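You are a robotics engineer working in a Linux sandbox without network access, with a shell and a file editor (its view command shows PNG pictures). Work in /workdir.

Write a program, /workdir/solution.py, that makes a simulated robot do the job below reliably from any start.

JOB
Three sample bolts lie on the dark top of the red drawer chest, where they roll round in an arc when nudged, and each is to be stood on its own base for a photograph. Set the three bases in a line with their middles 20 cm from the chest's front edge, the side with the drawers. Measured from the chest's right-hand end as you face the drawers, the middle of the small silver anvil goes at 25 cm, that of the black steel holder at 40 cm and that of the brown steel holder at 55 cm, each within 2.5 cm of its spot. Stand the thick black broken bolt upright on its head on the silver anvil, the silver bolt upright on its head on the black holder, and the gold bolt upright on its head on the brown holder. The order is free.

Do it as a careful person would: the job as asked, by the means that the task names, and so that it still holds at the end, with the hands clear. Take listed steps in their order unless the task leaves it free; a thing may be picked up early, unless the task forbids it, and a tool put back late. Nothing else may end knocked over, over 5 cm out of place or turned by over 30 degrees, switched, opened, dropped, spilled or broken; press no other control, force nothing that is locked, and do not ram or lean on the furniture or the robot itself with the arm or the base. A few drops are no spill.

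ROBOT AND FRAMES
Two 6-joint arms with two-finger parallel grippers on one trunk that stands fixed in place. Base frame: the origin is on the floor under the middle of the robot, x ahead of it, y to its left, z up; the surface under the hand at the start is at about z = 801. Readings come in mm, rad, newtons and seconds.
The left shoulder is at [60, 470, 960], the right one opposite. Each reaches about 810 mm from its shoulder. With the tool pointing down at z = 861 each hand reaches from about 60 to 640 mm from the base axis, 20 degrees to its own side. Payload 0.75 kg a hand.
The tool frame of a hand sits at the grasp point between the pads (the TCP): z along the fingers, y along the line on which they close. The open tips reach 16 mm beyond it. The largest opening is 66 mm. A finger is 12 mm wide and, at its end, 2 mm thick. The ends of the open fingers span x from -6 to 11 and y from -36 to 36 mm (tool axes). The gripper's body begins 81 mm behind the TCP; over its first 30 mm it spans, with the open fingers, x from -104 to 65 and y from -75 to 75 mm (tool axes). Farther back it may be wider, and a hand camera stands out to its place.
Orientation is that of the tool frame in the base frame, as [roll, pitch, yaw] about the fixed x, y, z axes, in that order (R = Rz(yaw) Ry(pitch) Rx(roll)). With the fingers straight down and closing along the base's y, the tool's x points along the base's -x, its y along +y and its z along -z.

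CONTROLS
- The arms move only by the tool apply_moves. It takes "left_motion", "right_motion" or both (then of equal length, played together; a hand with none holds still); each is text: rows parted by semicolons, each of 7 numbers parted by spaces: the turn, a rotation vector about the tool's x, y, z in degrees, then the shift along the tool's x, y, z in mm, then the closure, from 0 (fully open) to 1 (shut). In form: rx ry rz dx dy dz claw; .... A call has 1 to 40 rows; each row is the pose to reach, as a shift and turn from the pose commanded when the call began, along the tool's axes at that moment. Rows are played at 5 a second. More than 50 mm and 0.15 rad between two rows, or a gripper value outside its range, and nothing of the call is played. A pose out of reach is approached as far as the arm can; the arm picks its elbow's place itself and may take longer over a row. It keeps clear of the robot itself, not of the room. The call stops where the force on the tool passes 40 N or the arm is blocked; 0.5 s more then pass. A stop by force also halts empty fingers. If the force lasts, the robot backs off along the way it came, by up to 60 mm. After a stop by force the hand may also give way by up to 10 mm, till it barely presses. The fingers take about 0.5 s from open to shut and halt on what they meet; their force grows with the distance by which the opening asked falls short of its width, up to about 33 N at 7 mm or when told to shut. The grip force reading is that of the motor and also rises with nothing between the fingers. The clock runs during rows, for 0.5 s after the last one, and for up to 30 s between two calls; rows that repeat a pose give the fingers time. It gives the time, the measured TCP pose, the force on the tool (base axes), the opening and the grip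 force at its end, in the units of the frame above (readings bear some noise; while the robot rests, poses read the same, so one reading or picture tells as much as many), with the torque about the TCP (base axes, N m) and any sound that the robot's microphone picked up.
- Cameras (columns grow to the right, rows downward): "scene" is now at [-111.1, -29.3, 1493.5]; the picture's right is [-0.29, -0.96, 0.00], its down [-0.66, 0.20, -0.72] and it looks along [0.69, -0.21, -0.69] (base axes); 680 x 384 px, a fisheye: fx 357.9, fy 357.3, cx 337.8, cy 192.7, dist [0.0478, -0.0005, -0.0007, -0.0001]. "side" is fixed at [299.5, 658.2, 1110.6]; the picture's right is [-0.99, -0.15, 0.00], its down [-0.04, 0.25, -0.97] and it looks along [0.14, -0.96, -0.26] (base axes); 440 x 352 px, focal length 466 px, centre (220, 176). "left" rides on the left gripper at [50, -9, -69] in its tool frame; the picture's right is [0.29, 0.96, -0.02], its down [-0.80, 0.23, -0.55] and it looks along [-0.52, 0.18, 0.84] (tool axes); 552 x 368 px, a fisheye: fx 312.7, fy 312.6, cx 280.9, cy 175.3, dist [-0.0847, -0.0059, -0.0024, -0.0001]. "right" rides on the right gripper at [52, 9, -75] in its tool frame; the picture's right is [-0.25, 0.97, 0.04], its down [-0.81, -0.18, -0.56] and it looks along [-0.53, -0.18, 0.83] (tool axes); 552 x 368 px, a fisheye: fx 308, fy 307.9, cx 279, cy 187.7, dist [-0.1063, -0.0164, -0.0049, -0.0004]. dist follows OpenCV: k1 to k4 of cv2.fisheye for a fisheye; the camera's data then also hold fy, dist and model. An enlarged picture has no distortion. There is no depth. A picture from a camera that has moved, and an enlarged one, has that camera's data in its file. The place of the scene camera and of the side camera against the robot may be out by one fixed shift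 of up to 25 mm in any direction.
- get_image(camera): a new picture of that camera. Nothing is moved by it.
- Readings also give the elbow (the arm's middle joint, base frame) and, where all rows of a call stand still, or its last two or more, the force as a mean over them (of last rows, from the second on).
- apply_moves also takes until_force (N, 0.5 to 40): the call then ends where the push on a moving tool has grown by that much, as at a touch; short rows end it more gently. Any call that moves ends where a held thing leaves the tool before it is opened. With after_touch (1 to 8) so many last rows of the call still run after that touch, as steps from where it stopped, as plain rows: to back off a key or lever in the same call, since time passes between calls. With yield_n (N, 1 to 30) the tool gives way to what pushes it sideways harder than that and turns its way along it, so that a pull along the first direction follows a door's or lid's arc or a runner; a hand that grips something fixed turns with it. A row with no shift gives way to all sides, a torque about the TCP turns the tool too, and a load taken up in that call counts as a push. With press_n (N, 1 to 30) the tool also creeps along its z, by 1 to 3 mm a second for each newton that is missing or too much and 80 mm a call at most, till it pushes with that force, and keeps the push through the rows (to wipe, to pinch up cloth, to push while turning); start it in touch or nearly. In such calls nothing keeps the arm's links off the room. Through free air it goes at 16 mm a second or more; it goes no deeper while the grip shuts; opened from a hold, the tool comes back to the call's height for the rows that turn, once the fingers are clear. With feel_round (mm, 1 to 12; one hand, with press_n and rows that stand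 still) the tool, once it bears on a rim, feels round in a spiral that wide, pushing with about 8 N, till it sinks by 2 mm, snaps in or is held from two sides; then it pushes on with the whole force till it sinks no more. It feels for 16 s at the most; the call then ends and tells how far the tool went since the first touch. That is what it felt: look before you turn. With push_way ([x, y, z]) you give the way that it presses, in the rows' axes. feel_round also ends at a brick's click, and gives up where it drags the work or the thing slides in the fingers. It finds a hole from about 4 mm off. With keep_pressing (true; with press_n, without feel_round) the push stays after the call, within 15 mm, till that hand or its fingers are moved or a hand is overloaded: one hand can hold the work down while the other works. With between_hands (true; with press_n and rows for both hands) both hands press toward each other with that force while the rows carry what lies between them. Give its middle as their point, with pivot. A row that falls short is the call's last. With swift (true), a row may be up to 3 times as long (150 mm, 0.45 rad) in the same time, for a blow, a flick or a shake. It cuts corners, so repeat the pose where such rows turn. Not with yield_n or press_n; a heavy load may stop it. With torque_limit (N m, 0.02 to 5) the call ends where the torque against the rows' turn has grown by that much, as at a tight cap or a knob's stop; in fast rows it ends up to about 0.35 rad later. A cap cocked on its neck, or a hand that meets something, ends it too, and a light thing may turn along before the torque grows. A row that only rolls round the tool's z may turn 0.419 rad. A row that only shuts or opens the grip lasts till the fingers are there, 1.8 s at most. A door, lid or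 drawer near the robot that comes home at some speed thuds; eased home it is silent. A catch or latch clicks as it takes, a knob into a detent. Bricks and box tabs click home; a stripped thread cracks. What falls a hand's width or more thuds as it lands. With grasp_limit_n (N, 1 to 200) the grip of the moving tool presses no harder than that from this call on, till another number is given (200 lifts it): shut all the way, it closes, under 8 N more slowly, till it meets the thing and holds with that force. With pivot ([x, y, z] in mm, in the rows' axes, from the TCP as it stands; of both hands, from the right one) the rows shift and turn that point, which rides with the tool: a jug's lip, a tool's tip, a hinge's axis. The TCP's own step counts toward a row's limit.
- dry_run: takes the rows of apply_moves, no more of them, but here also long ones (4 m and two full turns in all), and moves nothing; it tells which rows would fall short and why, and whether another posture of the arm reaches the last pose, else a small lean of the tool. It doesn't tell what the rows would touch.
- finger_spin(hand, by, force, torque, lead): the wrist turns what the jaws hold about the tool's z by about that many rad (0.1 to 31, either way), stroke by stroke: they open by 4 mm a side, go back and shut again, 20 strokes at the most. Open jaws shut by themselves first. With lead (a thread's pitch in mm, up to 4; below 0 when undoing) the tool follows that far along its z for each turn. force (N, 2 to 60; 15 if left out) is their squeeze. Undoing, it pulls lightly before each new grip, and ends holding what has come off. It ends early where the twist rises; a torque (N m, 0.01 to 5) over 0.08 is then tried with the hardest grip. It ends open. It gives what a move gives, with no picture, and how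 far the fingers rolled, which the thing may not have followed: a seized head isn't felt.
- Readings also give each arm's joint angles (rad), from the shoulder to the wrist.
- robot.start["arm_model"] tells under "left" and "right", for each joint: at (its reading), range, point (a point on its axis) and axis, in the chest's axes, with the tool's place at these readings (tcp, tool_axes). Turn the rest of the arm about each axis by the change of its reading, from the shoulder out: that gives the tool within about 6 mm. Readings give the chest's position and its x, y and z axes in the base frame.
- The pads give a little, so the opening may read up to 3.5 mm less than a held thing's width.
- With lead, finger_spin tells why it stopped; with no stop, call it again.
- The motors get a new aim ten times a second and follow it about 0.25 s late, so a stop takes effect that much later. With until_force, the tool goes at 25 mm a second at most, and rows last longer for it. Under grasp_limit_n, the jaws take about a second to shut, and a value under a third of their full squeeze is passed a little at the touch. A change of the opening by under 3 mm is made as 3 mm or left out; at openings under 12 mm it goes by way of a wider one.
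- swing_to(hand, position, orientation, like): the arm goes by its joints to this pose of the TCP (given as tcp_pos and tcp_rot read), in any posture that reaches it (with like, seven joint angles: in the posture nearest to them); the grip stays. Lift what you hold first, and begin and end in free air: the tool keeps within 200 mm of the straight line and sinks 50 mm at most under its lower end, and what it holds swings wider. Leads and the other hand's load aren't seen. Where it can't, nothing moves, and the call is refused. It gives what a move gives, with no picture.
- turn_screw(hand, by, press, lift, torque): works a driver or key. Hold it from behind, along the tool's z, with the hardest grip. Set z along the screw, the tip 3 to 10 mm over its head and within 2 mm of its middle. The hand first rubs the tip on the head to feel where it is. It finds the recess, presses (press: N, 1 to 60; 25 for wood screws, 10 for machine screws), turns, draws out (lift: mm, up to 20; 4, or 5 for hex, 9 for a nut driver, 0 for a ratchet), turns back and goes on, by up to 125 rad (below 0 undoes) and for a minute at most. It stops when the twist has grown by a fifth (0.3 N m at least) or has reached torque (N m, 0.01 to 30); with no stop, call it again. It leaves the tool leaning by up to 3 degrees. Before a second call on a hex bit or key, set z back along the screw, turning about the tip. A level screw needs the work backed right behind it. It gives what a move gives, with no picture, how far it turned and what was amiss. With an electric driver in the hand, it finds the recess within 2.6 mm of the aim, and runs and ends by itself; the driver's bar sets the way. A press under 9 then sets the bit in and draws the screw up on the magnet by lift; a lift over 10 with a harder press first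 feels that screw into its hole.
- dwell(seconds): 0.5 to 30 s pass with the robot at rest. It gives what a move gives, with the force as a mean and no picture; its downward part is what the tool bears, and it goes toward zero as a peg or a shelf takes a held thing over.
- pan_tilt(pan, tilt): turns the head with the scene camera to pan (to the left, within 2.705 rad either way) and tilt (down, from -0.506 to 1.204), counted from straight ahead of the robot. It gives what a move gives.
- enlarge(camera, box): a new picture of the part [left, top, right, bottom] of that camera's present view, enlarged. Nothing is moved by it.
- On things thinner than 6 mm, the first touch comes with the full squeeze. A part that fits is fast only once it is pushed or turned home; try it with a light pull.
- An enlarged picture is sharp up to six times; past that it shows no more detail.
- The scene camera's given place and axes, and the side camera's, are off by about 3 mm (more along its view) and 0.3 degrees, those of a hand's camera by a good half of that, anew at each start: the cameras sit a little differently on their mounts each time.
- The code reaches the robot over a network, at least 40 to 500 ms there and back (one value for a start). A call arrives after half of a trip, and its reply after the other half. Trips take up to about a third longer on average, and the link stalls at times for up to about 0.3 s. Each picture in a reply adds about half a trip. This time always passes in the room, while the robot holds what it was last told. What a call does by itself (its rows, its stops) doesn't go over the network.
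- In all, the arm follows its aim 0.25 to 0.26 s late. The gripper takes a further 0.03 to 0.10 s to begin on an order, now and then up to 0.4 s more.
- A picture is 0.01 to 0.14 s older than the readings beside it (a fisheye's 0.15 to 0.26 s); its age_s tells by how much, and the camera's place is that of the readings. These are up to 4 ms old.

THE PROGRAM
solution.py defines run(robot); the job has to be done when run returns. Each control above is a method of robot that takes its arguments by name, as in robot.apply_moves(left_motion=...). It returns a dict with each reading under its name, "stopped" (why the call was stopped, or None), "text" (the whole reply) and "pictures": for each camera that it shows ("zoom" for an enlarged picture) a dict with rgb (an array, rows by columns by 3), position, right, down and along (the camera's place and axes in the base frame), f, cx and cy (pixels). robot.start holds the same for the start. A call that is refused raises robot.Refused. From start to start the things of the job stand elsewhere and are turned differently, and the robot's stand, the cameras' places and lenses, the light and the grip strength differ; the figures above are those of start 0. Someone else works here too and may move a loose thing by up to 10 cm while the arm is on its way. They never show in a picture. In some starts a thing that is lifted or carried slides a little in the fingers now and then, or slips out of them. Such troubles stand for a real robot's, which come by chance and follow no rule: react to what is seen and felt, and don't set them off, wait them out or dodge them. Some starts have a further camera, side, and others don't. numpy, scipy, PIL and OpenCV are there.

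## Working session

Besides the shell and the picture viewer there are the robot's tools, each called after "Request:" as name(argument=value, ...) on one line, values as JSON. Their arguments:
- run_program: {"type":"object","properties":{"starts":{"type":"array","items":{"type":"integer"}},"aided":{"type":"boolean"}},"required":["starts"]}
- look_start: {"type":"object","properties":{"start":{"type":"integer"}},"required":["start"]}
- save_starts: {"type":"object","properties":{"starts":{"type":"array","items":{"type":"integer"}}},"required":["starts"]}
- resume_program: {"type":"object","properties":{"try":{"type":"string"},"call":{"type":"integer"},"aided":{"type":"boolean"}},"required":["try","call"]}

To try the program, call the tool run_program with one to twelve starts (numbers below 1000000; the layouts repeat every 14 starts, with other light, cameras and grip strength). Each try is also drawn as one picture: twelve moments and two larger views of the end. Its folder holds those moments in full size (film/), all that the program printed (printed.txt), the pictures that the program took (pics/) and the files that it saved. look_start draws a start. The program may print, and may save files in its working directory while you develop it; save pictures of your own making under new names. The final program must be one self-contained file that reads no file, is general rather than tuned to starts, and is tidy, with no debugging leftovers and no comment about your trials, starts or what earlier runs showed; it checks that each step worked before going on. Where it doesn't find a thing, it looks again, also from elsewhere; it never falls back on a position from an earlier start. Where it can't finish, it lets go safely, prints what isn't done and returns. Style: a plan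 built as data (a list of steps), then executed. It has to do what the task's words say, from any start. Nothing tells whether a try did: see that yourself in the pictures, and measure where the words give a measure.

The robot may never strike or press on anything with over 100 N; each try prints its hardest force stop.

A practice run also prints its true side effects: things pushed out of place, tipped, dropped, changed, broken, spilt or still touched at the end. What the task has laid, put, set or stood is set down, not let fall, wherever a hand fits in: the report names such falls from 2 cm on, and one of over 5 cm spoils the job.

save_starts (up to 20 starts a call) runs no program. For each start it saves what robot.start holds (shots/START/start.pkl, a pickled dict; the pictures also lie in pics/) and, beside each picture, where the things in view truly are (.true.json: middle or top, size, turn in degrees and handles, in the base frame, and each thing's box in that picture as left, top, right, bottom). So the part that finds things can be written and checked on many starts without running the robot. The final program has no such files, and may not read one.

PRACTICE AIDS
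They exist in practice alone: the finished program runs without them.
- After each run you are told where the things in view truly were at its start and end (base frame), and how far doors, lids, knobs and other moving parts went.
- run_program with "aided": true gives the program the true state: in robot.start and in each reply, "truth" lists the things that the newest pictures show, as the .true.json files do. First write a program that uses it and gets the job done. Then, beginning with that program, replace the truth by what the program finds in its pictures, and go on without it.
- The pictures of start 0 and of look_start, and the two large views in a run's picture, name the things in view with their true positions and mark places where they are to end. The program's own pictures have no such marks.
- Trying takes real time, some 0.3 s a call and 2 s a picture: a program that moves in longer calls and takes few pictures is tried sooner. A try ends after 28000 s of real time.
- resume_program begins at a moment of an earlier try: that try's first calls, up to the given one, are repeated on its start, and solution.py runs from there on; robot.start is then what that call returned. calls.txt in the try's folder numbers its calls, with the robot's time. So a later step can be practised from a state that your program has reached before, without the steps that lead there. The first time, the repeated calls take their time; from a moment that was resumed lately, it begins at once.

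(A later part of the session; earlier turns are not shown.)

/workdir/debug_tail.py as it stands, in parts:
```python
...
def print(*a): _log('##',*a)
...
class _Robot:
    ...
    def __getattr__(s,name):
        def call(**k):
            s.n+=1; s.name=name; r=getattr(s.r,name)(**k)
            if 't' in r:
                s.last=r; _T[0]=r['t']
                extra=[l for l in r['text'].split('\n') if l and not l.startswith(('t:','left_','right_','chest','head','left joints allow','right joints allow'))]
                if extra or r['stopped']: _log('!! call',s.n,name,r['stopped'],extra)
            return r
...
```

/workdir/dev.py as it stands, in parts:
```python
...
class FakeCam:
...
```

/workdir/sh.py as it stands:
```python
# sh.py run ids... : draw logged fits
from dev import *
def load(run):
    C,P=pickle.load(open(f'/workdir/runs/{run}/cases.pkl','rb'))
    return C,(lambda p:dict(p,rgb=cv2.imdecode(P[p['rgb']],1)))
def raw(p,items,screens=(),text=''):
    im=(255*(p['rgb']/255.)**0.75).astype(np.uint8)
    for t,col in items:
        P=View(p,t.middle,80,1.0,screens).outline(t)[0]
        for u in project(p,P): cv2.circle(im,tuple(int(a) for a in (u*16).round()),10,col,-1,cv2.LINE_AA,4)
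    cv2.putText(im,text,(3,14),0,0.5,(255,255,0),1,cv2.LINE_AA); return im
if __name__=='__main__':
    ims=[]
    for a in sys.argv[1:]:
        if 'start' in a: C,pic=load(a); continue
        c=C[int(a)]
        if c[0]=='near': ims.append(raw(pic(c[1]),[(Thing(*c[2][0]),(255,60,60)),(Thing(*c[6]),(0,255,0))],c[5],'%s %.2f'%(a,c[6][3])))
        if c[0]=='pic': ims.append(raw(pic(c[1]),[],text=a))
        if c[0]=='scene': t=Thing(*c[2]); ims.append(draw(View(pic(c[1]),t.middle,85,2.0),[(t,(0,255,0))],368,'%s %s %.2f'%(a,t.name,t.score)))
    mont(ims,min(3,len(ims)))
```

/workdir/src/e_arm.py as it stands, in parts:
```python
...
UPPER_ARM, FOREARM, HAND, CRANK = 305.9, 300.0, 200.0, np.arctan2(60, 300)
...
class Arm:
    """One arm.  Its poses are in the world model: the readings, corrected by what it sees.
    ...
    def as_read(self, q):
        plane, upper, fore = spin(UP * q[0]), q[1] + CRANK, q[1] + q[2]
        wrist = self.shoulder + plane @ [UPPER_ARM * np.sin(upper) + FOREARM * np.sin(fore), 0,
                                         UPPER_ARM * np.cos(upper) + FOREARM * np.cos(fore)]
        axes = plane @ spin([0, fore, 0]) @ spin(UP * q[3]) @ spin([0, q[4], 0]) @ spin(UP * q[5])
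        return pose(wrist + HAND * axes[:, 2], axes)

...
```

```bash
cd /workdir && sed -i "s/| grep -E/| grep -v 'None ..stops so far' | grep -E/" lg && sed -i "s/'right joints allow'))/'right joints allow','stops so far'))/" debug_tail.py && sed -i 's/"; done$/" | head -40; done/; s/## \[^s\]|!!|/## [^s]|/' rep && W=150 ./lg 009_start3 108 122 'glide|swing|##|load' ; echo; T=$(grep -m1 'force on the tool passed' runs/009_start4/log.txt | awk '{print int($1)}'); W=150 ./lg 009_start4 $((T-7)) $((T+6)) 'glide|swing [lr]|##|load'; grep 'row 2 (left hand): the force' runs/009_start4/log.txt | cut -c1-60; grep -B3 -m1 'row 2 (left hand): the force' runs/009_start4/log.txt | tr -s ' ' | cut -c1-330
```

```text
109.1 glide r by [3.4 12.7 -16.4] miss [1.2 -1.9 -0.5] [-0.3 -0.3 0.] z 838.2 lead [3 -7 -11 3 3 3] F [-15.1, -17.2, 2.3]
110.1 glide r by [-1.2 1.9 0.5] miss [0.2 0.8 -1.1] [-0.2 0.3 0.] z 837.6 lead [3 -14 0 12 -6 -3] F [-14.8, -16.9, 2.1]
114.2 glide r by [0. 0. 30.] miss [-4.3 -4.1 -28.6] [-1.9 1.2 -0.1] z 839.8 lead [0 -93 -14 6 5 -2] F [13.2, 13.9, -18.5]
115.6 glide r by [4.3 4.1 28.6] miss [-5.3 -1.6 -23.1] [-1.6 1.9 0.1] z 845.3 lead [-3 -127 -15 8 -2 -5] F [16.9, 21.6, -25.5]
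116.6 ## the right arm stopped: stopped in row 2 (right hand): the force on the tool passed its limit at 40 N (the readings are from after the stop); 
119.1 glide r by [0. 0. 25.] miss [-5.1 -6.3 -29.2] [-2.3 2. -0.1] z 841.8 lead [0 -34 -18 5 0 -3] F [-1.6, -1.6, -12.4]
120.6 glide r by [5.1 6.3 29.2] miss [-2.6 -1.6 -19.4] [-1.3 1.4 0.2] z 851.6 lead [0 -65 -14 1 -8 -1] F [14.8, 15.5, -16.2]
121.6 !! call 109 swing_to stopped (right hand): the force on the tool passed its limit at 40 N (the readings are from after the stop); the commanded 
121.6 ## the right arm stopped: stopped (right hand): the force on the tool passed its limit at 40 N (the readings are from after the stop); the comma

128.3 glide l by [1.2 1.5 1.8] miss [-0.4 0. -2.] [0.3 0.1 -0.] z 836.2 lead [5 -53 7 -4 -7 4] F [14.0, -10.9, -4.6]
133.8 glide l by [0. 0. 30.] miss [-4.6 4.5 -29.9] [1.7 2.2 0.3] z 839.0 lead [3 -88 -17 -3 -4 3] F [2.9, -2.1, -11.6]
135.7 ## the left arm stopped: stopped in row 5 (left hand): the force on the tool passed its limit at 40 N (the readings are from after the stop); th
138.9 glide l by [0. 0. 25.] miss [-5.1 3.9 -27.5] [1.6 2.1 0.] z 839.8 lead [0 -33 -13 1 0 0] F [-6.0, 4.4, -10.5]
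140.6 glide l by [5.1 -3.9 27.5] miss [-2.6 2.8 -21.9] [1.5 1.6 0.] z 845.3 lead [0 -65 -11 -3 -7 0] F [25.7, -21.0, -15.9]
297.9 !! call 200 apply_moves stopped in row 2 (left hand): 
297.9 ## the left arm stopped: stopped in row 2 (left hand):
295.7 !! call 198 dwell None ['stops so far: 7, the hardest at 45 N']
295.7 fit#264 held brown holder reach 13 score 0.83 d [ 0.2 -0.2 -0.1] rot [ 0.1 0.2 -0.2]
295.7 load at 31.4 [ 1. -0.6 -0.6] slant 59.5 side -0.3 w 40.0
297.9 !! call 200 apply_moves stopped in row 2 (left hand): the force on the tool passed its limit at 40 N (the readings are from after the stop); the commanded pose is now the measured one ['stops so far: 8, the hardest at 45 N', 'stopped in row 2 (left hand): the force on the tool passed its limit at 40 N (the readings are fro
```

```bash
cd /workdir && cat > t8.py <<'EOF'
from sh import *
r=FakeCam(0); A={s:Arm(r,None,s) for s in('left','right')}
def show(run,name,n,skip=0):
    C,_=load(run); k=0
    for c in C:
        if c[0]=='move' and c[8]==name and c[9]!='dwell':
            k+=1
            if k<=skip: continue
            _,side,q0,o0,leads,ris,o1,q1,ld,call,F=c; a=A[side]
            print(call[:5],'q',q1[1:5].round(2),'dq',(1000*(q1-q0)).round().astype(int),'lead',(1000*(o1-q1)).round().astype(int),'z %.0f'%a.as_read(q1)[2,3],'cmd-meas',(a.as_read(o1)-a.as_read(q1))[:3,3].round().astype(int),'F',np.round(F).astype(int))
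            if k>=n+skip: break
show(sys.argv[1],sys.argv[2],int(sys.argv[3]),int(sys.argv[4]) if len(sys.argv)>4 else 0)
EOF
python t8.py 009_start3 'brown holder' 7 | tr -s ' '; echo; python t8.py 009_start4 'brown holder' 4 | tr -s ' '; echo; python t8.py 009_start4 'black holder' 6 | tr -s ' '; python - <<'EOF'
import sys; sys.path.insert(0,'/workdir')
from sh import *
for run in sorted(glob.glob('/workdir/runs/00[89]*')):
    C,_=load(run.split('/')[-1]); o=[]
    for side in('left','right'):
        M=[c for c in C if c[0]=='move' and c[1]==side and c[9]!='dwell']
        for ld in (False,True):
            m=[c for c in M if bool(c[8])==ld]
            up=[1000*(c[6]-c[7])[1] for c in m if (c[7]-c[2])[1]<-0.01]; dn=[1000*(c[6]-c[7])[1] for c in m if (c[7]-c[2])[1]>0.01]
            if up: o.append('%s%s up %.0f/%.0f dn %.0f Fmax %.0f'%(side[0],'L'*ld,np.median(up),min(up),np.median(dn),max(np.linalg.norm(c[10]) for c in m)))
    print(run[-10:],' | '.join(o))
EOF
```

```text
apply q [0.83 1.1 0.42 0.64] dq [ 3 -9 -4 -42 44 47] lead [ 0 -93 -14 6 5 -2] z 853 cmd-meas [ 6 8 67] F [ 13 14 -18]
apply q [0.83 1.08 0.43 0.66] dq [ 0 0 -19 7 24 4] lead [ -3 -127 -15 8 -2 -5] z 859 cmd-meas [ 8 8 91] F [ 17 22 -26]
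apply q [0.83 1.08 0.43 0.66] dq [ 0 0 0 -2 0 0] lead [0 0 0 2 0 0] z 860 cmd-meas [0 0 0] F [-3 -2 -2]
apply q [0.83 1.08 0.4 0.71] dq [ 0 0 -5 -30 53 38] lead [ 0 -34 -18 5 0 -3] z 855 cmd-meas [ 5 6 29] F [ -2 -2 -12]
apply q [0.83 1.05 0.4 0.72] dq [ 0 -2 -23 7 7 -5] lead [ 0 -65 -14 1 -8 -1] z 865 cmd-meas [ 6 7 49] F [ 15 16 -16]
apply q [0.83 1.07 0.42 0.7 ] dq [ 0 0 -2 0 1 0] lead [ 0 0 2 0 -1 0] z 861 cmd-meas [ 0 0 -1] F [-17 -19 -4]
apply q [0.83 1.03 0.39 0.76] dq [ 0 -2 -33 -29 60 40] lead [ 0 -31 8 4 -7 -7] z 868 cmd-meas [ 1 1 18] F [ -7 -7 -10]

apply q [0.9 0.99 0.21 0.65] dq [ 0 -3 -16 -12 68 12] lead [ 3 -88 -17 -3 -4 3] z 842 cmd-meas [10 -6 67] F [ 3 -2 -12]
apply q [0.9 0.98 0.2 0.65] dq [0 0 0 0 0 0] lead [0 0 0 0 0 0] z 845 cmd-meas [0 0 0] F [ 1 -2 -1]
apply q [0.9 0.97 0.18 0.71] dq [ 0 0 -10 -12 55 14] lead [ 0 -33 -13 1 0 0] z 843 cmd-meas [ 5 -4 27] F [ -6 4 -10]
apply q [0.9 0.96 0.19 0.72] dq [ 0 0 -16 4 8 0] lead [ 0 -65 -11 -3 -7 0] z 849 cmd-meas [ 7 -6 49] F [ 26 -21 -16]

apply q [ 0.78 1.17 -0.06 0.76] dq [ 2 -3 -19 -3 67 0] lead [ 0 -65 -24 5 1 -5] z 843 cmd-meas [ 9 9 49] F [ -2 -2 -14]
apply q [ 0.74 1.15 -0.06 0.77] dq [ 0 -37 -14 1 12 0] lead [ -2 -66 -19 9 -8 -7] z 870 cmd-meas [ 8 7 50] F [ -1 -1 -14]
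swing q [ 0.48 1.61 -0.02 0.56] dq [ -70 -262 457 35 -213 -72] lead [ -3 -59 1 12 -5 -9] z 876 cmd-meas [ 4 2 33] F [17 14 -8]
apply q [ 0.48 1.63 -0. 0.52] dq [ -5 7 15 18 -31 -16] lead [ -1 -12 -1 -3 -8 3] z 869 cmd-meas [3 1 8] F [4 4 3]
apply q [ 0.49 1.62 -0.01 0.56] dq [ 0 12 -3 -11 33 5] lead [ 3 -16 -16 -5 -4 10] z 861 cmd-meas [ 5 5 15] F [-16 -12 -4]
apply q [ 0.5 1.62 -0.01 0.53] dq [ 4 9 0 0 -28 7] lead [ 2 -15 -14 -6 -9 9] z 858 cmd-meas [ 6 5 14] F [-11 -9 0]
008_start0 l up -30/-48 dn -5 Fmax 20 | lL up -56/-68 dn -11 Fmax 26 | r up -27/-41 dn -2 Fmax 17 | rL up -47/-69 dn -7 Fmax 21
008_start1 l up -32/-51 dn -5 Fmax 30 | lL up -58/-69 dn -12 Fmax 27 | r up -34/-52 dn -4 Fmax 25 | rL up -52/-74 dn -8 Fmax 28
008_start2 l up -30/-51 dn -3 Fmax 18 | lL up -52/-61 dn -13 Fmax 22 | r up -32/-46 dn -5 Fmax 23 | rL up -47/-70 dn -10 Fmax 31
008_start3 l up -30/-30 dn nan Fmax 13 | r up -28/-46 dn 1 Fmax 19 | rL up -62/-64 dn -13 Fmax 20
009_start2 l up -30/-53 dn -3 Fmax 17 | lL up -49/-62 dn -12 Fmax 22 | r up -29/-45 dn -5 Fmax 22 | rL up -49/-74 dn -11 Fmax 26
009_start3 l up -37/-49 dn -5 Fmax 28 | lL up -53/-63 dn -11 Fmax 22 | r up -33/-52 dn -4 Fmax 23 | rL up -45/-70 dn -8 Fmax 37
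009_start4 l up -36/-55 dn -5 Fmax 33 | lL up -63/-71 dn -15 Fmax 42 | r up -29/-45 dn -4 Fmax 26 | rL up -47/-67 dn -8 Fmax 24
009_start5 l up -38/-52 dn -7 Fmax 28 | lL up -55/-68 dn -12 Fmax 28 | r up -31/-44 dn -3 Fmax 20 | rL up -52/-65 dn -8 Fmax 23
numpy/_core/fromnumeric.py:3860: RuntimeWarning: Mean of empty slice.
  return _methods._mean(a, axis=axis, dtype=dtype,
numpy/_core/_methods.py:144: RuntimeWarning: invalid value encountered in scalar divide
  ret = ret.dtype.type(ret / rcount)
```

```bash
cd /workdir && cat > t9.py <<'EOF'
from sh import *
r=FakeCam(0); A={s:Arm(r,None,s) for s in('left','right')}
MASS={None:0,'anvil':.253,'black holder':.382,'brown holder':.422,'broken bolt':.37,'silver bolt':.22,'gold bolt':.22}
rows=[]
for run in sorted(glob.glob('/workdir/runs/*/cases.pkl')):
    run=run.split('/')[-2]
    if run<'007': continue
    C,_=load(run); S=[c for c in C if c[0]=='survey']
    if not S: continue
    size={a[0]:a[2] for a in S[0][4]}
    for c in C:
        if c[0]=='move' and c[9]!='dwell':
            _,side,q0,o0,leads,ris,o1,q,ld,call,F=c; a=A[side]; T=a.as_read(q); out=np.array([np.cos(q[0]),np.sin(q[0]),0])
            f=[np.sin(q[1]+CRANK),np.sin(q[1]+q[2]),T[:3,2]@out,MASS[ld]*size.get(ld,1)**3*((T[:3,3]-a.shoulder)@out)/1000,1]
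            rows.append((run,side,ld,f,1000*(q-q0)[1],1000*(o1-q)[1],(T[:3,3]-a.shoulder)@out,q,call))
up=[x for x in rows if x[4]<-12 and x[8]=='apply_moves' and x[5]<-15]; X=np.array([x[3] for x in up]); y=-np.array([x[5] for x in up])
k=optimize.least_squares(lambda k:X@k-y,np.zeros(5),loss='soft_l1').x; print(k,np.median(np.abs(X@k-y)),len(y))
o=sorted([x for x in rows if x[4]<-12 and x[5]<-15],key=lambda x:-k@x[3])
for x in o[:10]: print('moved',x[0],x[1][0],x[2],'%.1f'%(k@x[3]),'dq %.0f lead %.0f r %.0f'%x[4:7],x[7][1:3])
for x in sorted([x for x in rows if x[4]>-12 and -x[5]>k@x[3]+7],key=lambda x:-k@x[3])[:12]: print('stuck',x[0],x[1][0],x[2],'%.1f'%(k@x[3]),'dq %.0f lead %.0f r %.0f'%x[4:7],x[7][1:3])
dn=[x for x in rows if x[4]>12 and x[8]=='apply_moves' and x[5]>-25]; X=np.array([[k@x[3],1] for x in dn]); y=-np.array([x[5] for x in dn]); kk=optimize.least_squares(lambda k:X@k-y,np.zeros(2),loss='soft_l1').x; print('down',kk,np.median(np.abs(X@kk-y)))
EOF
python t9.py; W=130 ./lg 009_start4 160 345 '## |survey' | sed 's/survey.*\(brown[^]]*]\).*/\1/' | cut -c1-100
```

```text
[23.72 23.33  5.   65.11  9.4 ] 2.189974464740171 262
moved 009_start5 l brown holder 69.6 dq -44 lead -68 r 643 [0.78 1.13]
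moved 008_start1 r black holder 69.5 dq -14 lead -71 r 630 [0.77 1.08]
moved 008_start1 r black holder 69.5 dq -29 lead -74 r 629 [0.78 1.08]
moved 009_start4 l brown holder 69.3 dq -20 lead -63 r 615 [0.72 1.15]
moved 009_start4 l brown holder 69.0 dq -45 lead -68 r 617 [0.7  1.21]
moved 008_start1 l brown holder 68.9 dq -42 lead -69 r 624 [0.68 1.33]
moved 009_start4 l brown holder 68.9 dq -82 lead -53 r 612 [0.75 1.22]
moved 009_start4 l brown holder 68.7 dq -36 lead -69 r 612 [0.72 1.23]
moved 009_start5 l brown holder 68.5 dq -65 lead -68 r 637 [0.72 1.22]
moved 008_start2 r black holder 68.5 dq -26 lead -70 r 640 [0.74 1.27]
stuck 009_start3 r brown holder 74.1 dq 0 lead -127 r 656 [0.83 1.08]
stuck 009_start3 r brown holder 74.0 dq -9 lead -93 r 654 [0.83 1.1 ]
stuck 009_start4 l brown holder 73.6 dq -3 lead -88 r 670 [0.9  0.99]
stuck 009_start3 l gold bolt 60.7 dq -1 lead -68 r 664 [0.76 1.52]
stuck 007_start0 r None 44.5 dq -1 lead -52 r 397 [0.65 1.51]
stuck 009_start3 r broken bolt 42.1 dq -5 lead -51 r 397 [0.23 2.48]
down [  0.44 -13.19] 1.7789787749612453
160.5 ## the left arm stopped: stopped (left hand): the force on the tool passed its limit at 45 N (
166.3 ## the left arm stopped: stopped (left hand): the force on the tool passed its limit at 40 N (
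173.5 ## the left arm stopped: stopped (left hand): the force on the tool passed its limit at 40 N (
214.8 brown 0.76 [141 532 0]
214.8 ## set the brown holder on its spot
247.8 ## the right arm stopped: stopped in row 1 (right hand): the held thing left the tool; the com
256.8 brown 0.75 [145 538 0]
256.8 ## set the brown holder on its spot
297.9 ## the left arm stopped: stopped in row 2 (left hand): the force on the tool passed its limit 
332.1 brown 0.76 [146 538 0]
332.1 ## set the brown holder on its spot
```

```bash
cd /workdir && ls && wc -l src/*.py && cat src/a_head.py src/b_shapes.py
```

```text
__pycache__
build.sh
debug_tail.py
dev.py
dump.py
ed.py
explib.py
handfits.pkl
kin.py
lg
m1.png
m2.png
mont.py
old
pics
rep
runs
sh.py
shots
sim.py
solution.py
src
start0
t1.py
t2.py
t3.py
t4.py
t5.py
t6.py
t7.py
t8.py
t9.py
worlds.pkl
   91 src/a_head.py
  159 src/b_shapes.py
  240 src/c_pictures.py
  183 src/d_world.py
  287 src/e_arm.py
  165 src/f_plan.py
  268 src/g_steps.py
 1393 total
"""Set three bases in a line on the drawer chest and stand a bolt on its head on each.

Lengths are in mm.  A pose is a 4 x 4 matrix.  A thing's z axis runs from its foot
(a bolt's head) to its top.
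"""
import functools
import itertools
from collections import Counter, namedtuple

import cv2
import numpy as np
from scipy import ndimage, optimize
from scipy.spatial import ConvexHull
from scipy.spatial.transform import Rotation

# The job: each base's spot (from the chest's front edge, from its right end), each bolt's base.
SPOT_OF = {"anvil": (200, 250), "black holder": (200, 400), "brown holder": (200, 550)}
BASE_OF = {"broken bolt": "anvil", "silver bolt": "black holder", "gold bolt": "brown holder"}

TOP = 800.0     # the height given to the chest's top; cameras and hands are measured against it
UP = np.array([0.0, 0.0, 1.0])


class Setback(Exception):
    """A step cannot go on as it was planned."""


def attempt(action, *arguments):
    """Do something, and tell whether it went through."""
    try:
        action(*arguments)
    except Setback as setback:
        print(setback)
        return False
    return True


# ---------------------------------------------------------------- geometry

def unit(v):
    return v / (np.linalg.norm(v, axis=-1, keepdims=True) + 1e-12)


def pose(position=(0, 0, 0), axes=np.eye(3)):
    result = np.eye(4)
    result[:3, :3], result[:3, 3] = axes, position
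    return result


def inverse(p):
    return pose(-p[:3, :3].T @ p[:3, 3], p[:3, :3].T)


def apply(p, points):
    return np.asarray(points, float) @ p[:3, :3].T + p[:3, 3]


def spin(vector):
    return cv2.Rodrigues(np.asarray(vector, float))[0]


def spin_vector(axes):
    return Rotation.from_matrix(axes).as_rotvec()


def turn(axis, degrees):
    return spin(np.radians(degrees) * np.eye(3)["xyz".index(axis)])


def turn_between(a, b):
    """The shortest turn that takes direction a to direction b."""
    cross = np.cross(a, b)
    return spin(unit(cross) * np.arctan2(np.linalg.norm(cross), a @ b))


def angle(a, b):
    return np.degrees(np.arccos(np.clip(unit(a) @ unit(b), -1, 1)))


def heading(v):
    return np.degrees(np.arctan2(v[1], v[0]))


def shifted(p, by):
    return pose(p[:3, 3] + by, p[:3, :3])


def turned_about(point, axes):
    return pose(point - axes @ point, axes)


# ---------------------------------------------------------------- shapes

def hidden_by(planes, points, eye):
    """Which points lie behind a convex solid, given as rows [normal, offset]."""
    height = points @ planes[:, :3].T - planes[:, 3] + 0.05
    rate = (eye - points) @ planes[:, :3].T
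    cross = -height / np.where(np.abs(rate) < 1e-9, 1e-9, rate)
    enter = np.where(rate < 0, cross, 0).max(axis=1)
    leave = np.where(rate >= 0, cross, 1).min(axis=1)
    return enter < leave


class Shape:
    """A stack of convex turned or six-sided parts, with sample points on its edges.

    A part is (sides, rings).  A ring is (radius, height, weight of its edge, mark),
    where mark says that the face after the ring is a bright, bare rim.
    """

    def __init__(self, *parts):
        rows, self.solids, self.drums = [], [], []
        for index, (sides, rings) in enumerate(parts):
            rings = np.array(rings, float)
            around = np.arange(sides + 1) * 2 * np.pi / sides
            radial = np.c_[np.cos(around), np.sin(around), 0 * around]
            corners = rings[:, 0, None, None] * radial + rings[:, 1, None, None] * UP
            along = np.diff(corners, axis=1)
            rising = np.diff(corners[:, :-1] + along / 2, axis=0)
            cap = np.tile(UP, (1, sides, 1))
            normals = np.vstack([-cap, unit(np.cross(along[1:], rising)), cap])
            for i, j in itertools.product(range(len(rings)), range(sides)):
                bright = np.zeros(6)
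                if rings[i, 3]:
                    bright = np.r_[unit(rising[i, j]), normals[i + 1, j]]
                elif i and rings[i - 1, 3]:
                    bright = np.r_[-unit(rising[i - 1, j]), normals[i, j]]
                edges = [(along[i, j], normals[i, j], rings[i, 2], bright)]
                if i + 1 < len(rings) and rings[i + 1, 1] - rings[i, 1] > 3:
                    edges.append((corners[i + 1, j] - corners[i, j], normals[i + 1, j - 1],
                                  0.7 * (sides == 6), np.zeros(6)))
                for step, other, weight, mark in edges:
                    count = max(1, round(np.linalg.norm(step) / 1.5))
                    rows += [np.r_[corners[i, j] + step * (k + 0.5) / count, unit(step),
                                   normals[i + 1, j], other, mark, weight, index]
                             for k in range(count)]
            anchors = np.vstack([corners[:1, :-1], corners[:, :-1]])
            planes = np.dstack([normals, (normals * anchors).sum(axis=2)]).reshape(-1, 4)
            self.solids.append(np.unique(planes.round(4), axis=0))
            self.drums.append((rings[:, 0].max(), rings[0, 1], rings[-1, 1]))
        self.samples = np.array(rows)
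        self.radius, self.length = self.drums[0][0], self.drums[-1][2]

    def edges(self, eye):
        """Points, tangents, ways to the bright side and weights of the edges in view."""
        s = self.samples
        sight = eye - s[:, :3]
        front_a = (sight * s[:, 6:9]).sum(axis=1) > 0
        front_b = (sight * s[:, 9:12]).sum(axis=1) > 0
        is_ring = np.abs(s[:, 5]) < 0.1
        weight = np.where((front_a != front_b) & ~is_ring, 1.0, s[:, 18] * (front_a | front_b))
        s, weight = s[weight > 0], weight[weight > 0]
        for index, planes in enumerate(self.solids):
            others = s[:, 19] != index
            weight[others] *= ~hidden_by(planes, s[others, :3], eye)
        s, weight = s[weight > 0], weight[weight > 0]
        rim_seen = (unit(eye - s[:, :3]) * s[:, 15:18]).sum(axis=1) > 0.25
        return s[:, :3], s[:, 3:6], s[:, 12:15] * rim_seen[:, None], weight


def anvil_shape(foot, step, post, height, bevel):
    return Shape((36, [(foot, 0.3, 0.7, 0), (foot, step - bevel, 0.7, 0),
                       (foot - bevel, step, 0.5, 0)]),
                 (24, [(post, step, 0.5, 0), (post, height - bevel, 0.7, 0),
                       (post - bevel, height, 0.7, 0)]))


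def holder_shape(foot, step, post, height, bevel, bore):
    return Shape((36, [(foot, 0.3, 1, 0), (foot, step - bevel, 0.6, 1),
                       (foot - bevel, step, 0.6, 0)]),
                 (36, [(post, step, 0, 0), (post, height - bevel, 0.6, 1),
                       (post - bevel, height, 0.6, 0), (bore + bevel, height, 0.6, 1),
                       (bore, height, 0.3, 0)]))


def bolt_shape(flats, head, shank, length):
    corner = flats / np.sqrt(3)
    return Shape((6, [(corner, 0.05 * head, 1, 0), (corner, 0.97 * head, 1, 0)]),
                 (24, [(shank, head, 0.3, 0), (shank, length - 0.5, 1, 0)]))


SHAPES = {
    "anvil": anvil_shape(20.0, 20.0, 9.5, 45.0, 1.4),
    "black holder": holder_shape(23.0, 18.0, 17.0, 48.0, 1.0, 7.5),
    "brown holder": holder_shape(25.0, 15.0, 20.0, 40.0, 1.0, 7.5),
    "broken bolt": bolt_shape(36.0, 15.0, 11.85, 81.0),
    "silver bolt": bolt_shape(30.0, 12.5, 10.0, 72.5),
    "gold bolt": bolt_shape(30.0, 12.5, 10.0, 72.5),
}


def box_points(low, high, spacing):
    """A grid of points on the faces of a box."""
    lines = [np.linspace(a, b, 2 + int(abs(b - a) / spacing)) for a, b in zip(low, high)]
    points = np.array(list(itertools.product(*lines)))
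    return points[((points == low) | (points == high)).any(axis=1)]


class Thing(namedtuple("Thing", "name place size score", defaults=(pose(), 1.0, 0.0))):
    """A base or bolt at a pose; score tells how well that matched a picture."""

    shape = property(lambda self: SHAPES[self.name])
    is_bolt = property(lambda self: self.name in BASE_OF)
    foot = property(lambda self: self.place[:3, 3])
    axis = property(lambda self: self.place[:3, 2])
    top = property(lambda self: self.foot + self.axis * self.size * self.shape.length)
    middle = property(lambda self: (self.foot + self.top) / 2)
    upright = property(lambda self: self.axis[2] > 0.9)
    thickness = property(lambda self: 2 * self.size * self.shape.drums[1][0])

    def at(self, place):
        return self._replace(place=place)

    def moved(self, by):
        return self.at(shifted(self.place, by))

    def rolls(self):
        """The thing as it is and, where that shows, rolled about its axis."""
        return [self.at(self.place @ pose(axes=turn("z", roll)))
                for roll in ((0, -20, 20) if self.is_bolt else (0,))]

    def solids(self):
        """Its convex parts, each as rows [normal, offset]."""
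        return [np.c_[normals, self.size * planes[:, 3] + normals @ self.foot]
                for planes in self.shape.solids
                for normals in [planes[:, :3] @ self.place[:3, :3].T]]

    def skin(self):
        """Points all over its surface."""
        around = np.arange(8) * np.pi / 4
        return apply(self.place, self.size * np.vstack([
            np.c_[radius * np.cos(around), radius * np.sin(around), height + 0 * around]
            for radius, low, high in self.shape.drums for height in np.linspace(low, high, 4)]))

    def distance(self, points):
        x, y, z = apply(inverse(self.place), points).T / self.size
        return self.size * np.min([
            np.hypot(np.maximum(np.hypot(x, y) - radius, 0), z - np.clip(z, low, high))
            for radius, low, high in self.shape.drums], axis=0)

    def resting(self, tipped, yaw=0):
        """The thing standing or lying on the chest's top, its middle over the origin."""
        (foot, _, step), (post, _, length) = self.size * np.array(self.shape.drums)
        place = pose()
        if tipped:
            foot *= np.cos(np.pi / 6) if self.is_bolt else 1
            droop = np.degrees(np.arctan2(foot - post, length - step)) * (self.name != "anvil")
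            axes = turn("y", 90 + droop) @ turn("z", 30)
            place = pose([-length / 2, 0, foot - axes[2, 2] * step], axes)
        return self.at(pose(UP * TOP, turn("z", yaw)) @ place)
```

```bash
cd /workdir && cat src/e_arm.py
```

```text
# ---------------------------------------------------------------- an arm and its hand

UPPER_ARM, FOREARM, HAND, CRANK = 305.9, 300.0, 200.0, np.arctan2(60, 300)
JOINTS_FROM = np.array([-3.0, -1.76, 0.1, -3.0, -1.78, -3.0])
JOINTS_TO = np.array([3.0, 1.17, 3.05, 3.0, 2.15, 3.0])
SLACK = np.array([4, 20, 10, 5, 8, 4]) / 1000   # rad that a joint's friction swallows, at least
LIKELY_ERRORS = np.array([1, 1, 1.5, 3, 3, 3, 12, 12, 12])  # of the joints (degrees), of the shoulder
OPEN, EMPTY = 66.0, 8.0                         # the widest opening; shut on nothing below this
PADS = np.array([3.0, 0.0, 7.0])                # where a gripped thing's axis runs, in the tool
FINGER = ((16, -5, 11, 3), (-45, -26, 26, 27), (-70, -28, 28, 30))  # z, x from, x to, thickness
BODY = np.vstack([box_points(low, high, 18) for low, high in (
    ((-30, -75, -105), (22, 75, -70)), ((-104, -25, -150), (-40, 25, -100)),
    ((38, -28, -90), (66, 28, -60)), ((-38, -38, -240), (38, 38, -110)))])


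def finger_corners(width):
    """The corners of both fingers' cross-sections, in the tool frame."""
    return np.array([[[(x, side * (width / 2 + y), z) for x in xs for y in (0, thickness)]
                      for z, *xs, thickness in FINGER] for side in (-1, 1)])


def hand_points(width):
    corners = finger_corners(width)
    return np.vstack([BODY, np.linspace(corners[:, 0], corners[:, 1], 7).reshape(-1, 3)])


def backed(tool, distance):
    return shifted(tool, -distance * tool[:3, 2])


# At these joint readings a known thing was seen so in the tool frame, so far from where expected.
Sighting = namedtuple("Sighting", "joints thing seen surprise")


class Arm:
    """One arm.  Its poses are in the world model: the readings, corrected by what it sees.

    The joints' offsets are fitted to all sightings; shift and twist take up what they
    leave of the latest one.
    """

    def __init__(self, robot, world, side):
        self.robot, self.world, self.side = robot, world, side
        self.sign = sign = 1 if side == "right" else -1
        self.signs = np.array([sign, 1, 1, sign, 1, sign])
        self.shoulder = np.array([60.0, -470.0 * sign, 960.0])
        self.sightings, self.offsets, self.shift, self.twist = [], np.zeros(6), np.zeros(3), pose()
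        self.opening, self.load = OPEN, None
        self.read(robot.start)
        self.ordered, self.rising, self.leads = self.joints, np.zeros(6, int), np.zeros((2, 6))
        self.rest = self.solve(pose([300, -490 * sign, 1020], turn("y", 180)), np.zeros(6))

    # Kinematics

    def as_read(self, q):
        plane, upper, fore = spin(UP * q[0]), q[1] + CRANK, q[1] + q[2]
        wrist = self.shoulder + plane @ [UPPER_ARM * np.sin(upper) + FOREARM * np.sin(fore), 0,
                                         UPPER_ARM * np.cos(upper) + FOREARM * np.cos(fore)]
        axes = plane @ spin([0, fore, 0]) @ spin(UP * q[3]) @ spin([0, q[4], 0]) @ spin(UP * q[5])
        return pose(wrist + HAND * axes[:, 2], axes)

    def tool_at(self, joints):
        return shifted(self.as_read(joints + self.offsets) @ self.twist, self.shift)

    tool = property(lambda self: self.tool_at(self.joints))
    held = property(lambda self: self.load.at(self.tool @ self.load.place))

    def solutions(self, tool):
        """The joint angles that give a pose, with the wrist bent either way."""
        tool = shifted(tool, -self.shift) @ self.twist.T
        x, y, z = backed(tool, HAND)[:3, 3] - self.shoulder
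        span = np.sqrt(x * x + y * y + z * z)
        if span > 596 or np.hypot(x, y) < 110:
            return []
        upper, fore = np.arctan2(np.hypot(x, y), z) + [-1, 1] * np.arccos(
            [(span ** 2 + a * a - b * b) / (2 * a * span)
             for a, b in ((UPPER_ARM, FOREARM), (FOREARM, UPPER_ARM))])
        arm = np.arctan2(y, x), upper - CRANK, fore - upper + CRANK
        m = (spin(UP * arm[0]) @ spin([0, fore, 0])).T @ tool[:3, :3]
        both = [np.array([*arm, np.arctan2(s * m[1, 2], s * m[0, 2]),
                          s * np.arctan2(np.hypot(*m[2, :2]), m[2, 2]),
                          np.arctan2(s * m[2, 1], -s * m[2, 0])]) - self.offsets for s in (1, -1)]
        return [q for q in both if (q > JOINTS_FROM).all() and (q < JOINTS_TO).all()]

    def solve(self, tool, near):
        return min(self.solutions(tool), key=lambda q: np.abs(q - near).sum(), default=None)

    def line(self, joints, goal, pace):
        """The joint angles along a straight way, or None where the arm cannot follow it."""
        start, path = self.tool_at(joints), [joints]
        shift, twist = goal[:3, 3] - start[:3, 3], spin_vector(goal[:3, :3] @ start[:3, :3].T)
        count = 1 + int(max(np.linalg.norm(shift), 250 * np.linalg.norm(twist)) / pace)
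        for part in np.arange(1, count + 1) / count:
            q = self.solve(pose(start[:3, 3] + part * shift, spin(part * twist) @ start[:3, :3]),
                           path[-1])
            if q is None or abs(q[4]) < 0.1 or np.abs(q - path[-1]).max() > 0.02 * pace:
                return None
            path.append(q)
        return path

    def leg(self, start, end):
        """Postures from one to another, with the fingertips kept on the straight line."""
        count = 2 + int(np.abs(end - start).max() / 0.7)
        postures = np.linspace(start, end, count)
        tips = np.linspace(self.as_read(start)[:3, 3], self.as_read(end)[:3, 3], count)
        for (q, tip), _ in itertools.product(zip(postures[1:-1], tips[1:-1]), range(4)):
            now = self.as_read(q)[:3, 3]
            slopes = [(self.as_read(q + nudge)[:3, 3] - now) / 0.001 for nudge in np.eye(3, 6) * 0.001]
            q[:3] += np.clip(np.linalg.pinv(slopes).T @ (tip - now), -0.2, 0.2)
        return list(np.clip(postures[1:], JOINTS_FROM, JOINTS_TO))

    def room(self, joints, things):
        """How far the hand and its load are from the top, the board and the things."""
        tool = self.tool_at(joints)
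        points = apply(tool, hand_points(self.width))
        if self.load:
            points = np.vstack([points, apply(tool, self.load.skin())])
        return min(self.world.distance(points, things).min(), 1.6 * (points[:, 2].min() - TOP))

    def route(self, end):
        """Postures to swing through to reach the given one, no higher than is needed."""
        things, ends = list(self.world.things.values()), (self.joints, end)
        tools, rooms = [self.tool_at(q) for q in ends], [self.room(q, things) for q in ends]
        routes = []
        for rise, inward in itertools.product((0, 20, 50, 90, 140, 200), (0, 0.6)):
            height = min(tool[2, 3] for tool in tools) + rise
            vias = [self.solve(shifted(tool, [-inward * rise * (tool[0, 3] > 420), 0,
                                              max(0, height - tool[2, 3])]), q)
                    for tool, q in zip(tools, ends)]
            if any(via is None for via in vias):
                continue
            stops, spare = [self.joints], np.inf
            for via in (*vias, end):
                stops += self.leg(stops[-1], via)
            for a, b in zip(stops, stops[1:]):
                for q in np.linspace(a, b, 2 + int(np.abs(b - a).max() / 0.06)):
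                    tip = self.tool_at(q)[:3, 3]
                    wanted = min(30, *[room - 3 + 0.15 * np.linalg.norm(tip - tool[:3, 3])
                                       for room, tool in zip(rooms, tools)])
                    spare = min(spare, self.room(q, things) / max(wanted, 2))
            routes.append((spare, stops[1:]))
            if spare >= 1:
                break
        spare, stops = max(routes, key=lambda route: route[0], default=(0, None))
        if spare < 0.5:
            raise Setback(f"the {self.side} hand has no free way")
        return stops

    # Moving

    def read(self, reply):
        self.reading = pose(reply[f"{self.side}_tcp_pos"],
                            Rotation.from_euler("xyz", reply[f"{self.side}_tcp_rot"]).as_matrix())
        self.joints = np.delete(reply[f"{self.side}_joint angles"], 2) * self.signs
        self.width = reply[f"{self.side}_width"]

    def led(self, start, end):
        """What to order so that the joints, which trail by their friction, arrive at end."""
        self.rising = np.where(np.abs(end - start) > 0.0012, end > start, self.rising)
        return end + self.leads[self.rising, range(6)]

    def send(self, ordered, control, **arguments):
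        """Make a call, see that it went as ordered, and learn how far the joints trail."""
        before = self.joints
        try:
            reply = control(**arguments)
        except self.robot.Refused as refusal:
            raise Setback(f"the {self.side} arm refused a move: {refusal}") from refusal
        self.read(reply)
        if reply["stopped"] or "out of reach" in reply["text"]:
            self.ordered, self.leads = self.joints, np.zeros((2, 6))
            raise Setback(f"the {self.side} arm stopped: {reply['stopped'] or 'out of reach'}")
        self.ordered, lead = ordered, ordered - self.joints
        if np.abs(self.joints - before).max() > 0.3:
            self.leads = np.array([lead - SLACK, lead + SLACK])
        self.leads = np.array([np.minimum(self.leads[0], lead), np.maximum(self.leads[1], lead)])
        self.leads[self.rising, range(6)] = lead

    def play(self, postures):
        """Send joint postures as rows."""
        for first in range(0, len(postures), 40):
            part, origin = postures[first:first + 40], inverse(self.as_read(self.ordered))
            rows = [[*np.degrees(spin_vector(step[:3, :3])), *step[:3, 3], 1 - self.opening / OPEN]
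                    for step in (origin @ self.as_read(q) for q in part)]
            text = "; ".join(" ".join(f"{value:.4f}" for value in row) for row in rows)
            self.send(part[-1], self.robot.apply_moves, **{f"{self.side}_motion": text})

    def swing(self, joints):
        ordered = self.led(self.joints, joints)
        tool = self.as_read(ordered)
        self.send(ordered, self.robot.swing_to, hand=self.side, position=tool[:3, 3].tolist(),
                  orientation=Rotation.from_matrix(tool[:3, :3]).as_euler("xyz").tolist(),
                  like=np.insert(ordered * self.signs, 2, 0).tolist())

    def travel(self, joints):
        if joints is None:
            raise Setback(f"the {self.side} hand does not reach")
        for stop in self.route(joints):
            if np.abs(stop - self.joints).max() > 0.03:
                self.swing(stop)

    def glide(self, goal, pace=10):
        path = self.line(self.joints, goal, pace)
        if path is None:
            raise Setback(f"the {self.side} hand cannot go straight on")
        self.play([self.led(a, b) for a, b in zip(path, path[1:] + path[-1:])])

    def miss(self, goal):
        """How far the tool is from a pose, in mm, with a degree counted as one."""
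        change = inverse(self.tool) @ goal
        return max(np.linalg.norm(change[:3, 3]),
                   np.degrees(np.linalg.norm(spin_vector(change[:3, :3]))))

    def settle(self, goal, tolerance, tries=4):
        for _ in range(tries):
            if self.miss(goal) > tolerance:
                self.glide(goal)

    def grip(self, opening):
        self.opening = min(opening, OPEN)
        self.play([self.ordered] * 3)

    def still_holds(self):
        """Feel whether there is a load; one that has gone is noted as fallen."""
        if self.load:
            attempt(self.grip, 0)
            if self.width < EMPTY:
                self.world.fallen.add(self.load.name)
                self.load = None
        return self.load is not None

    # Seeing

    def picture(self):
        self.send(self.ordered, self.robot.dwell, seconds=0.5)
        picture = self.robot.get_image(camera=self.side)["pictures"][self.side]
        return carried(picture, self.tool @ inverse(self.reading))

    def screens(self):
        return [ConvexHull(apply(self.tool, corners.reshape(-1, 3))).equations * [1, 1, 1, -1]
                for corners in finger_corners(self.width - 2)]

    def see_load(self, picture):
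        """See how the held thing sits in the fingers."""
        held, tool = self.held, self.tool
        if self.width < EMPTY:
            raise Setback(f"the {held.name} is no longer in the {self.side} hand")
        for reach, most in ((13, 16), (30, 48)):
            variants = [held.at(turned_about(apply(tool, PADS), spin(tool[:3, 1] * swivel)) @ held.place)
                        for swivel in np.radians(sorted(range(-most, most + 1, 8), key=abs))]
            fit = find_near(picture, variants, reach, freedoms((3, 3, 3), (3, 3, 3)), self.screens())
            if fit.score > SURE:
                self.load = fit.at(inverse(tool) @ fit.place)
                return
        raise Setback(f"the {held.name} is not seen in the {self.side} hand")

    def sight(self, picture, thing, reach, least=SURE):
        """The sighting of a thing up to reach mm from where it is expected, or None."""
        screens = self.screens() + (self.held.solids() if self.load else [])
        tilt = min(4, reach / 8)
        ways = freedoms([reach / 3] * 3, [tilt, tilt, 5 * thing.is_bolt], axes=thing.place[:3, :3])
        fit = find_near(picture, thing.rolls(), reach, ways, screens)
        surprise = np.linalg.norm(fit.middle - thing.middle)
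        if fit.score < least or surprise > 1.3 * reach:
            return None
        return Sighting(self.joints, thing, fit.at(inverse(self.tool) @ fit.place), surprise)

    def misfits(self, errors):
        """How ill joint offsets (6, in degrees) and a shift (3) agree with the sightings."""
        rows = [errors / LIKELY_ERRORS]
        for joints, thing, seen, _ in self.sightings:
            tool = shifted(self.as_read(joints + np.radians(errors[:6])), errors[6:])
            seen = seen.at(tool @ seen.place)
            rows += [(seen.middle - thing.middle) / 3, np.degrees(seen.axis - thing.axis)]
        return np.concatenate(rows)

    def correct(self, sighting):
        """Make the model of the arm agree with a sighting."""
        joints, thing, seen, _ = sighting
        self.sightings = [s for s in self.sightings if s.thing is not thing] + [sighting]
        errors = optimize.least_squares(self.misfits, np.zeros(9), loss="soft_l1", f_scale=2).x
        self.offsets = np.radians(errors[:6])
        tool = self.as_read(joints + self.offsets)
        self.twist = pose(axes=turn_between(seen.axis, thing.axis @ tool[:3, :3]))
        self.shift = thing.middle - apply(tool @ self.twist, seen.middle)
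```

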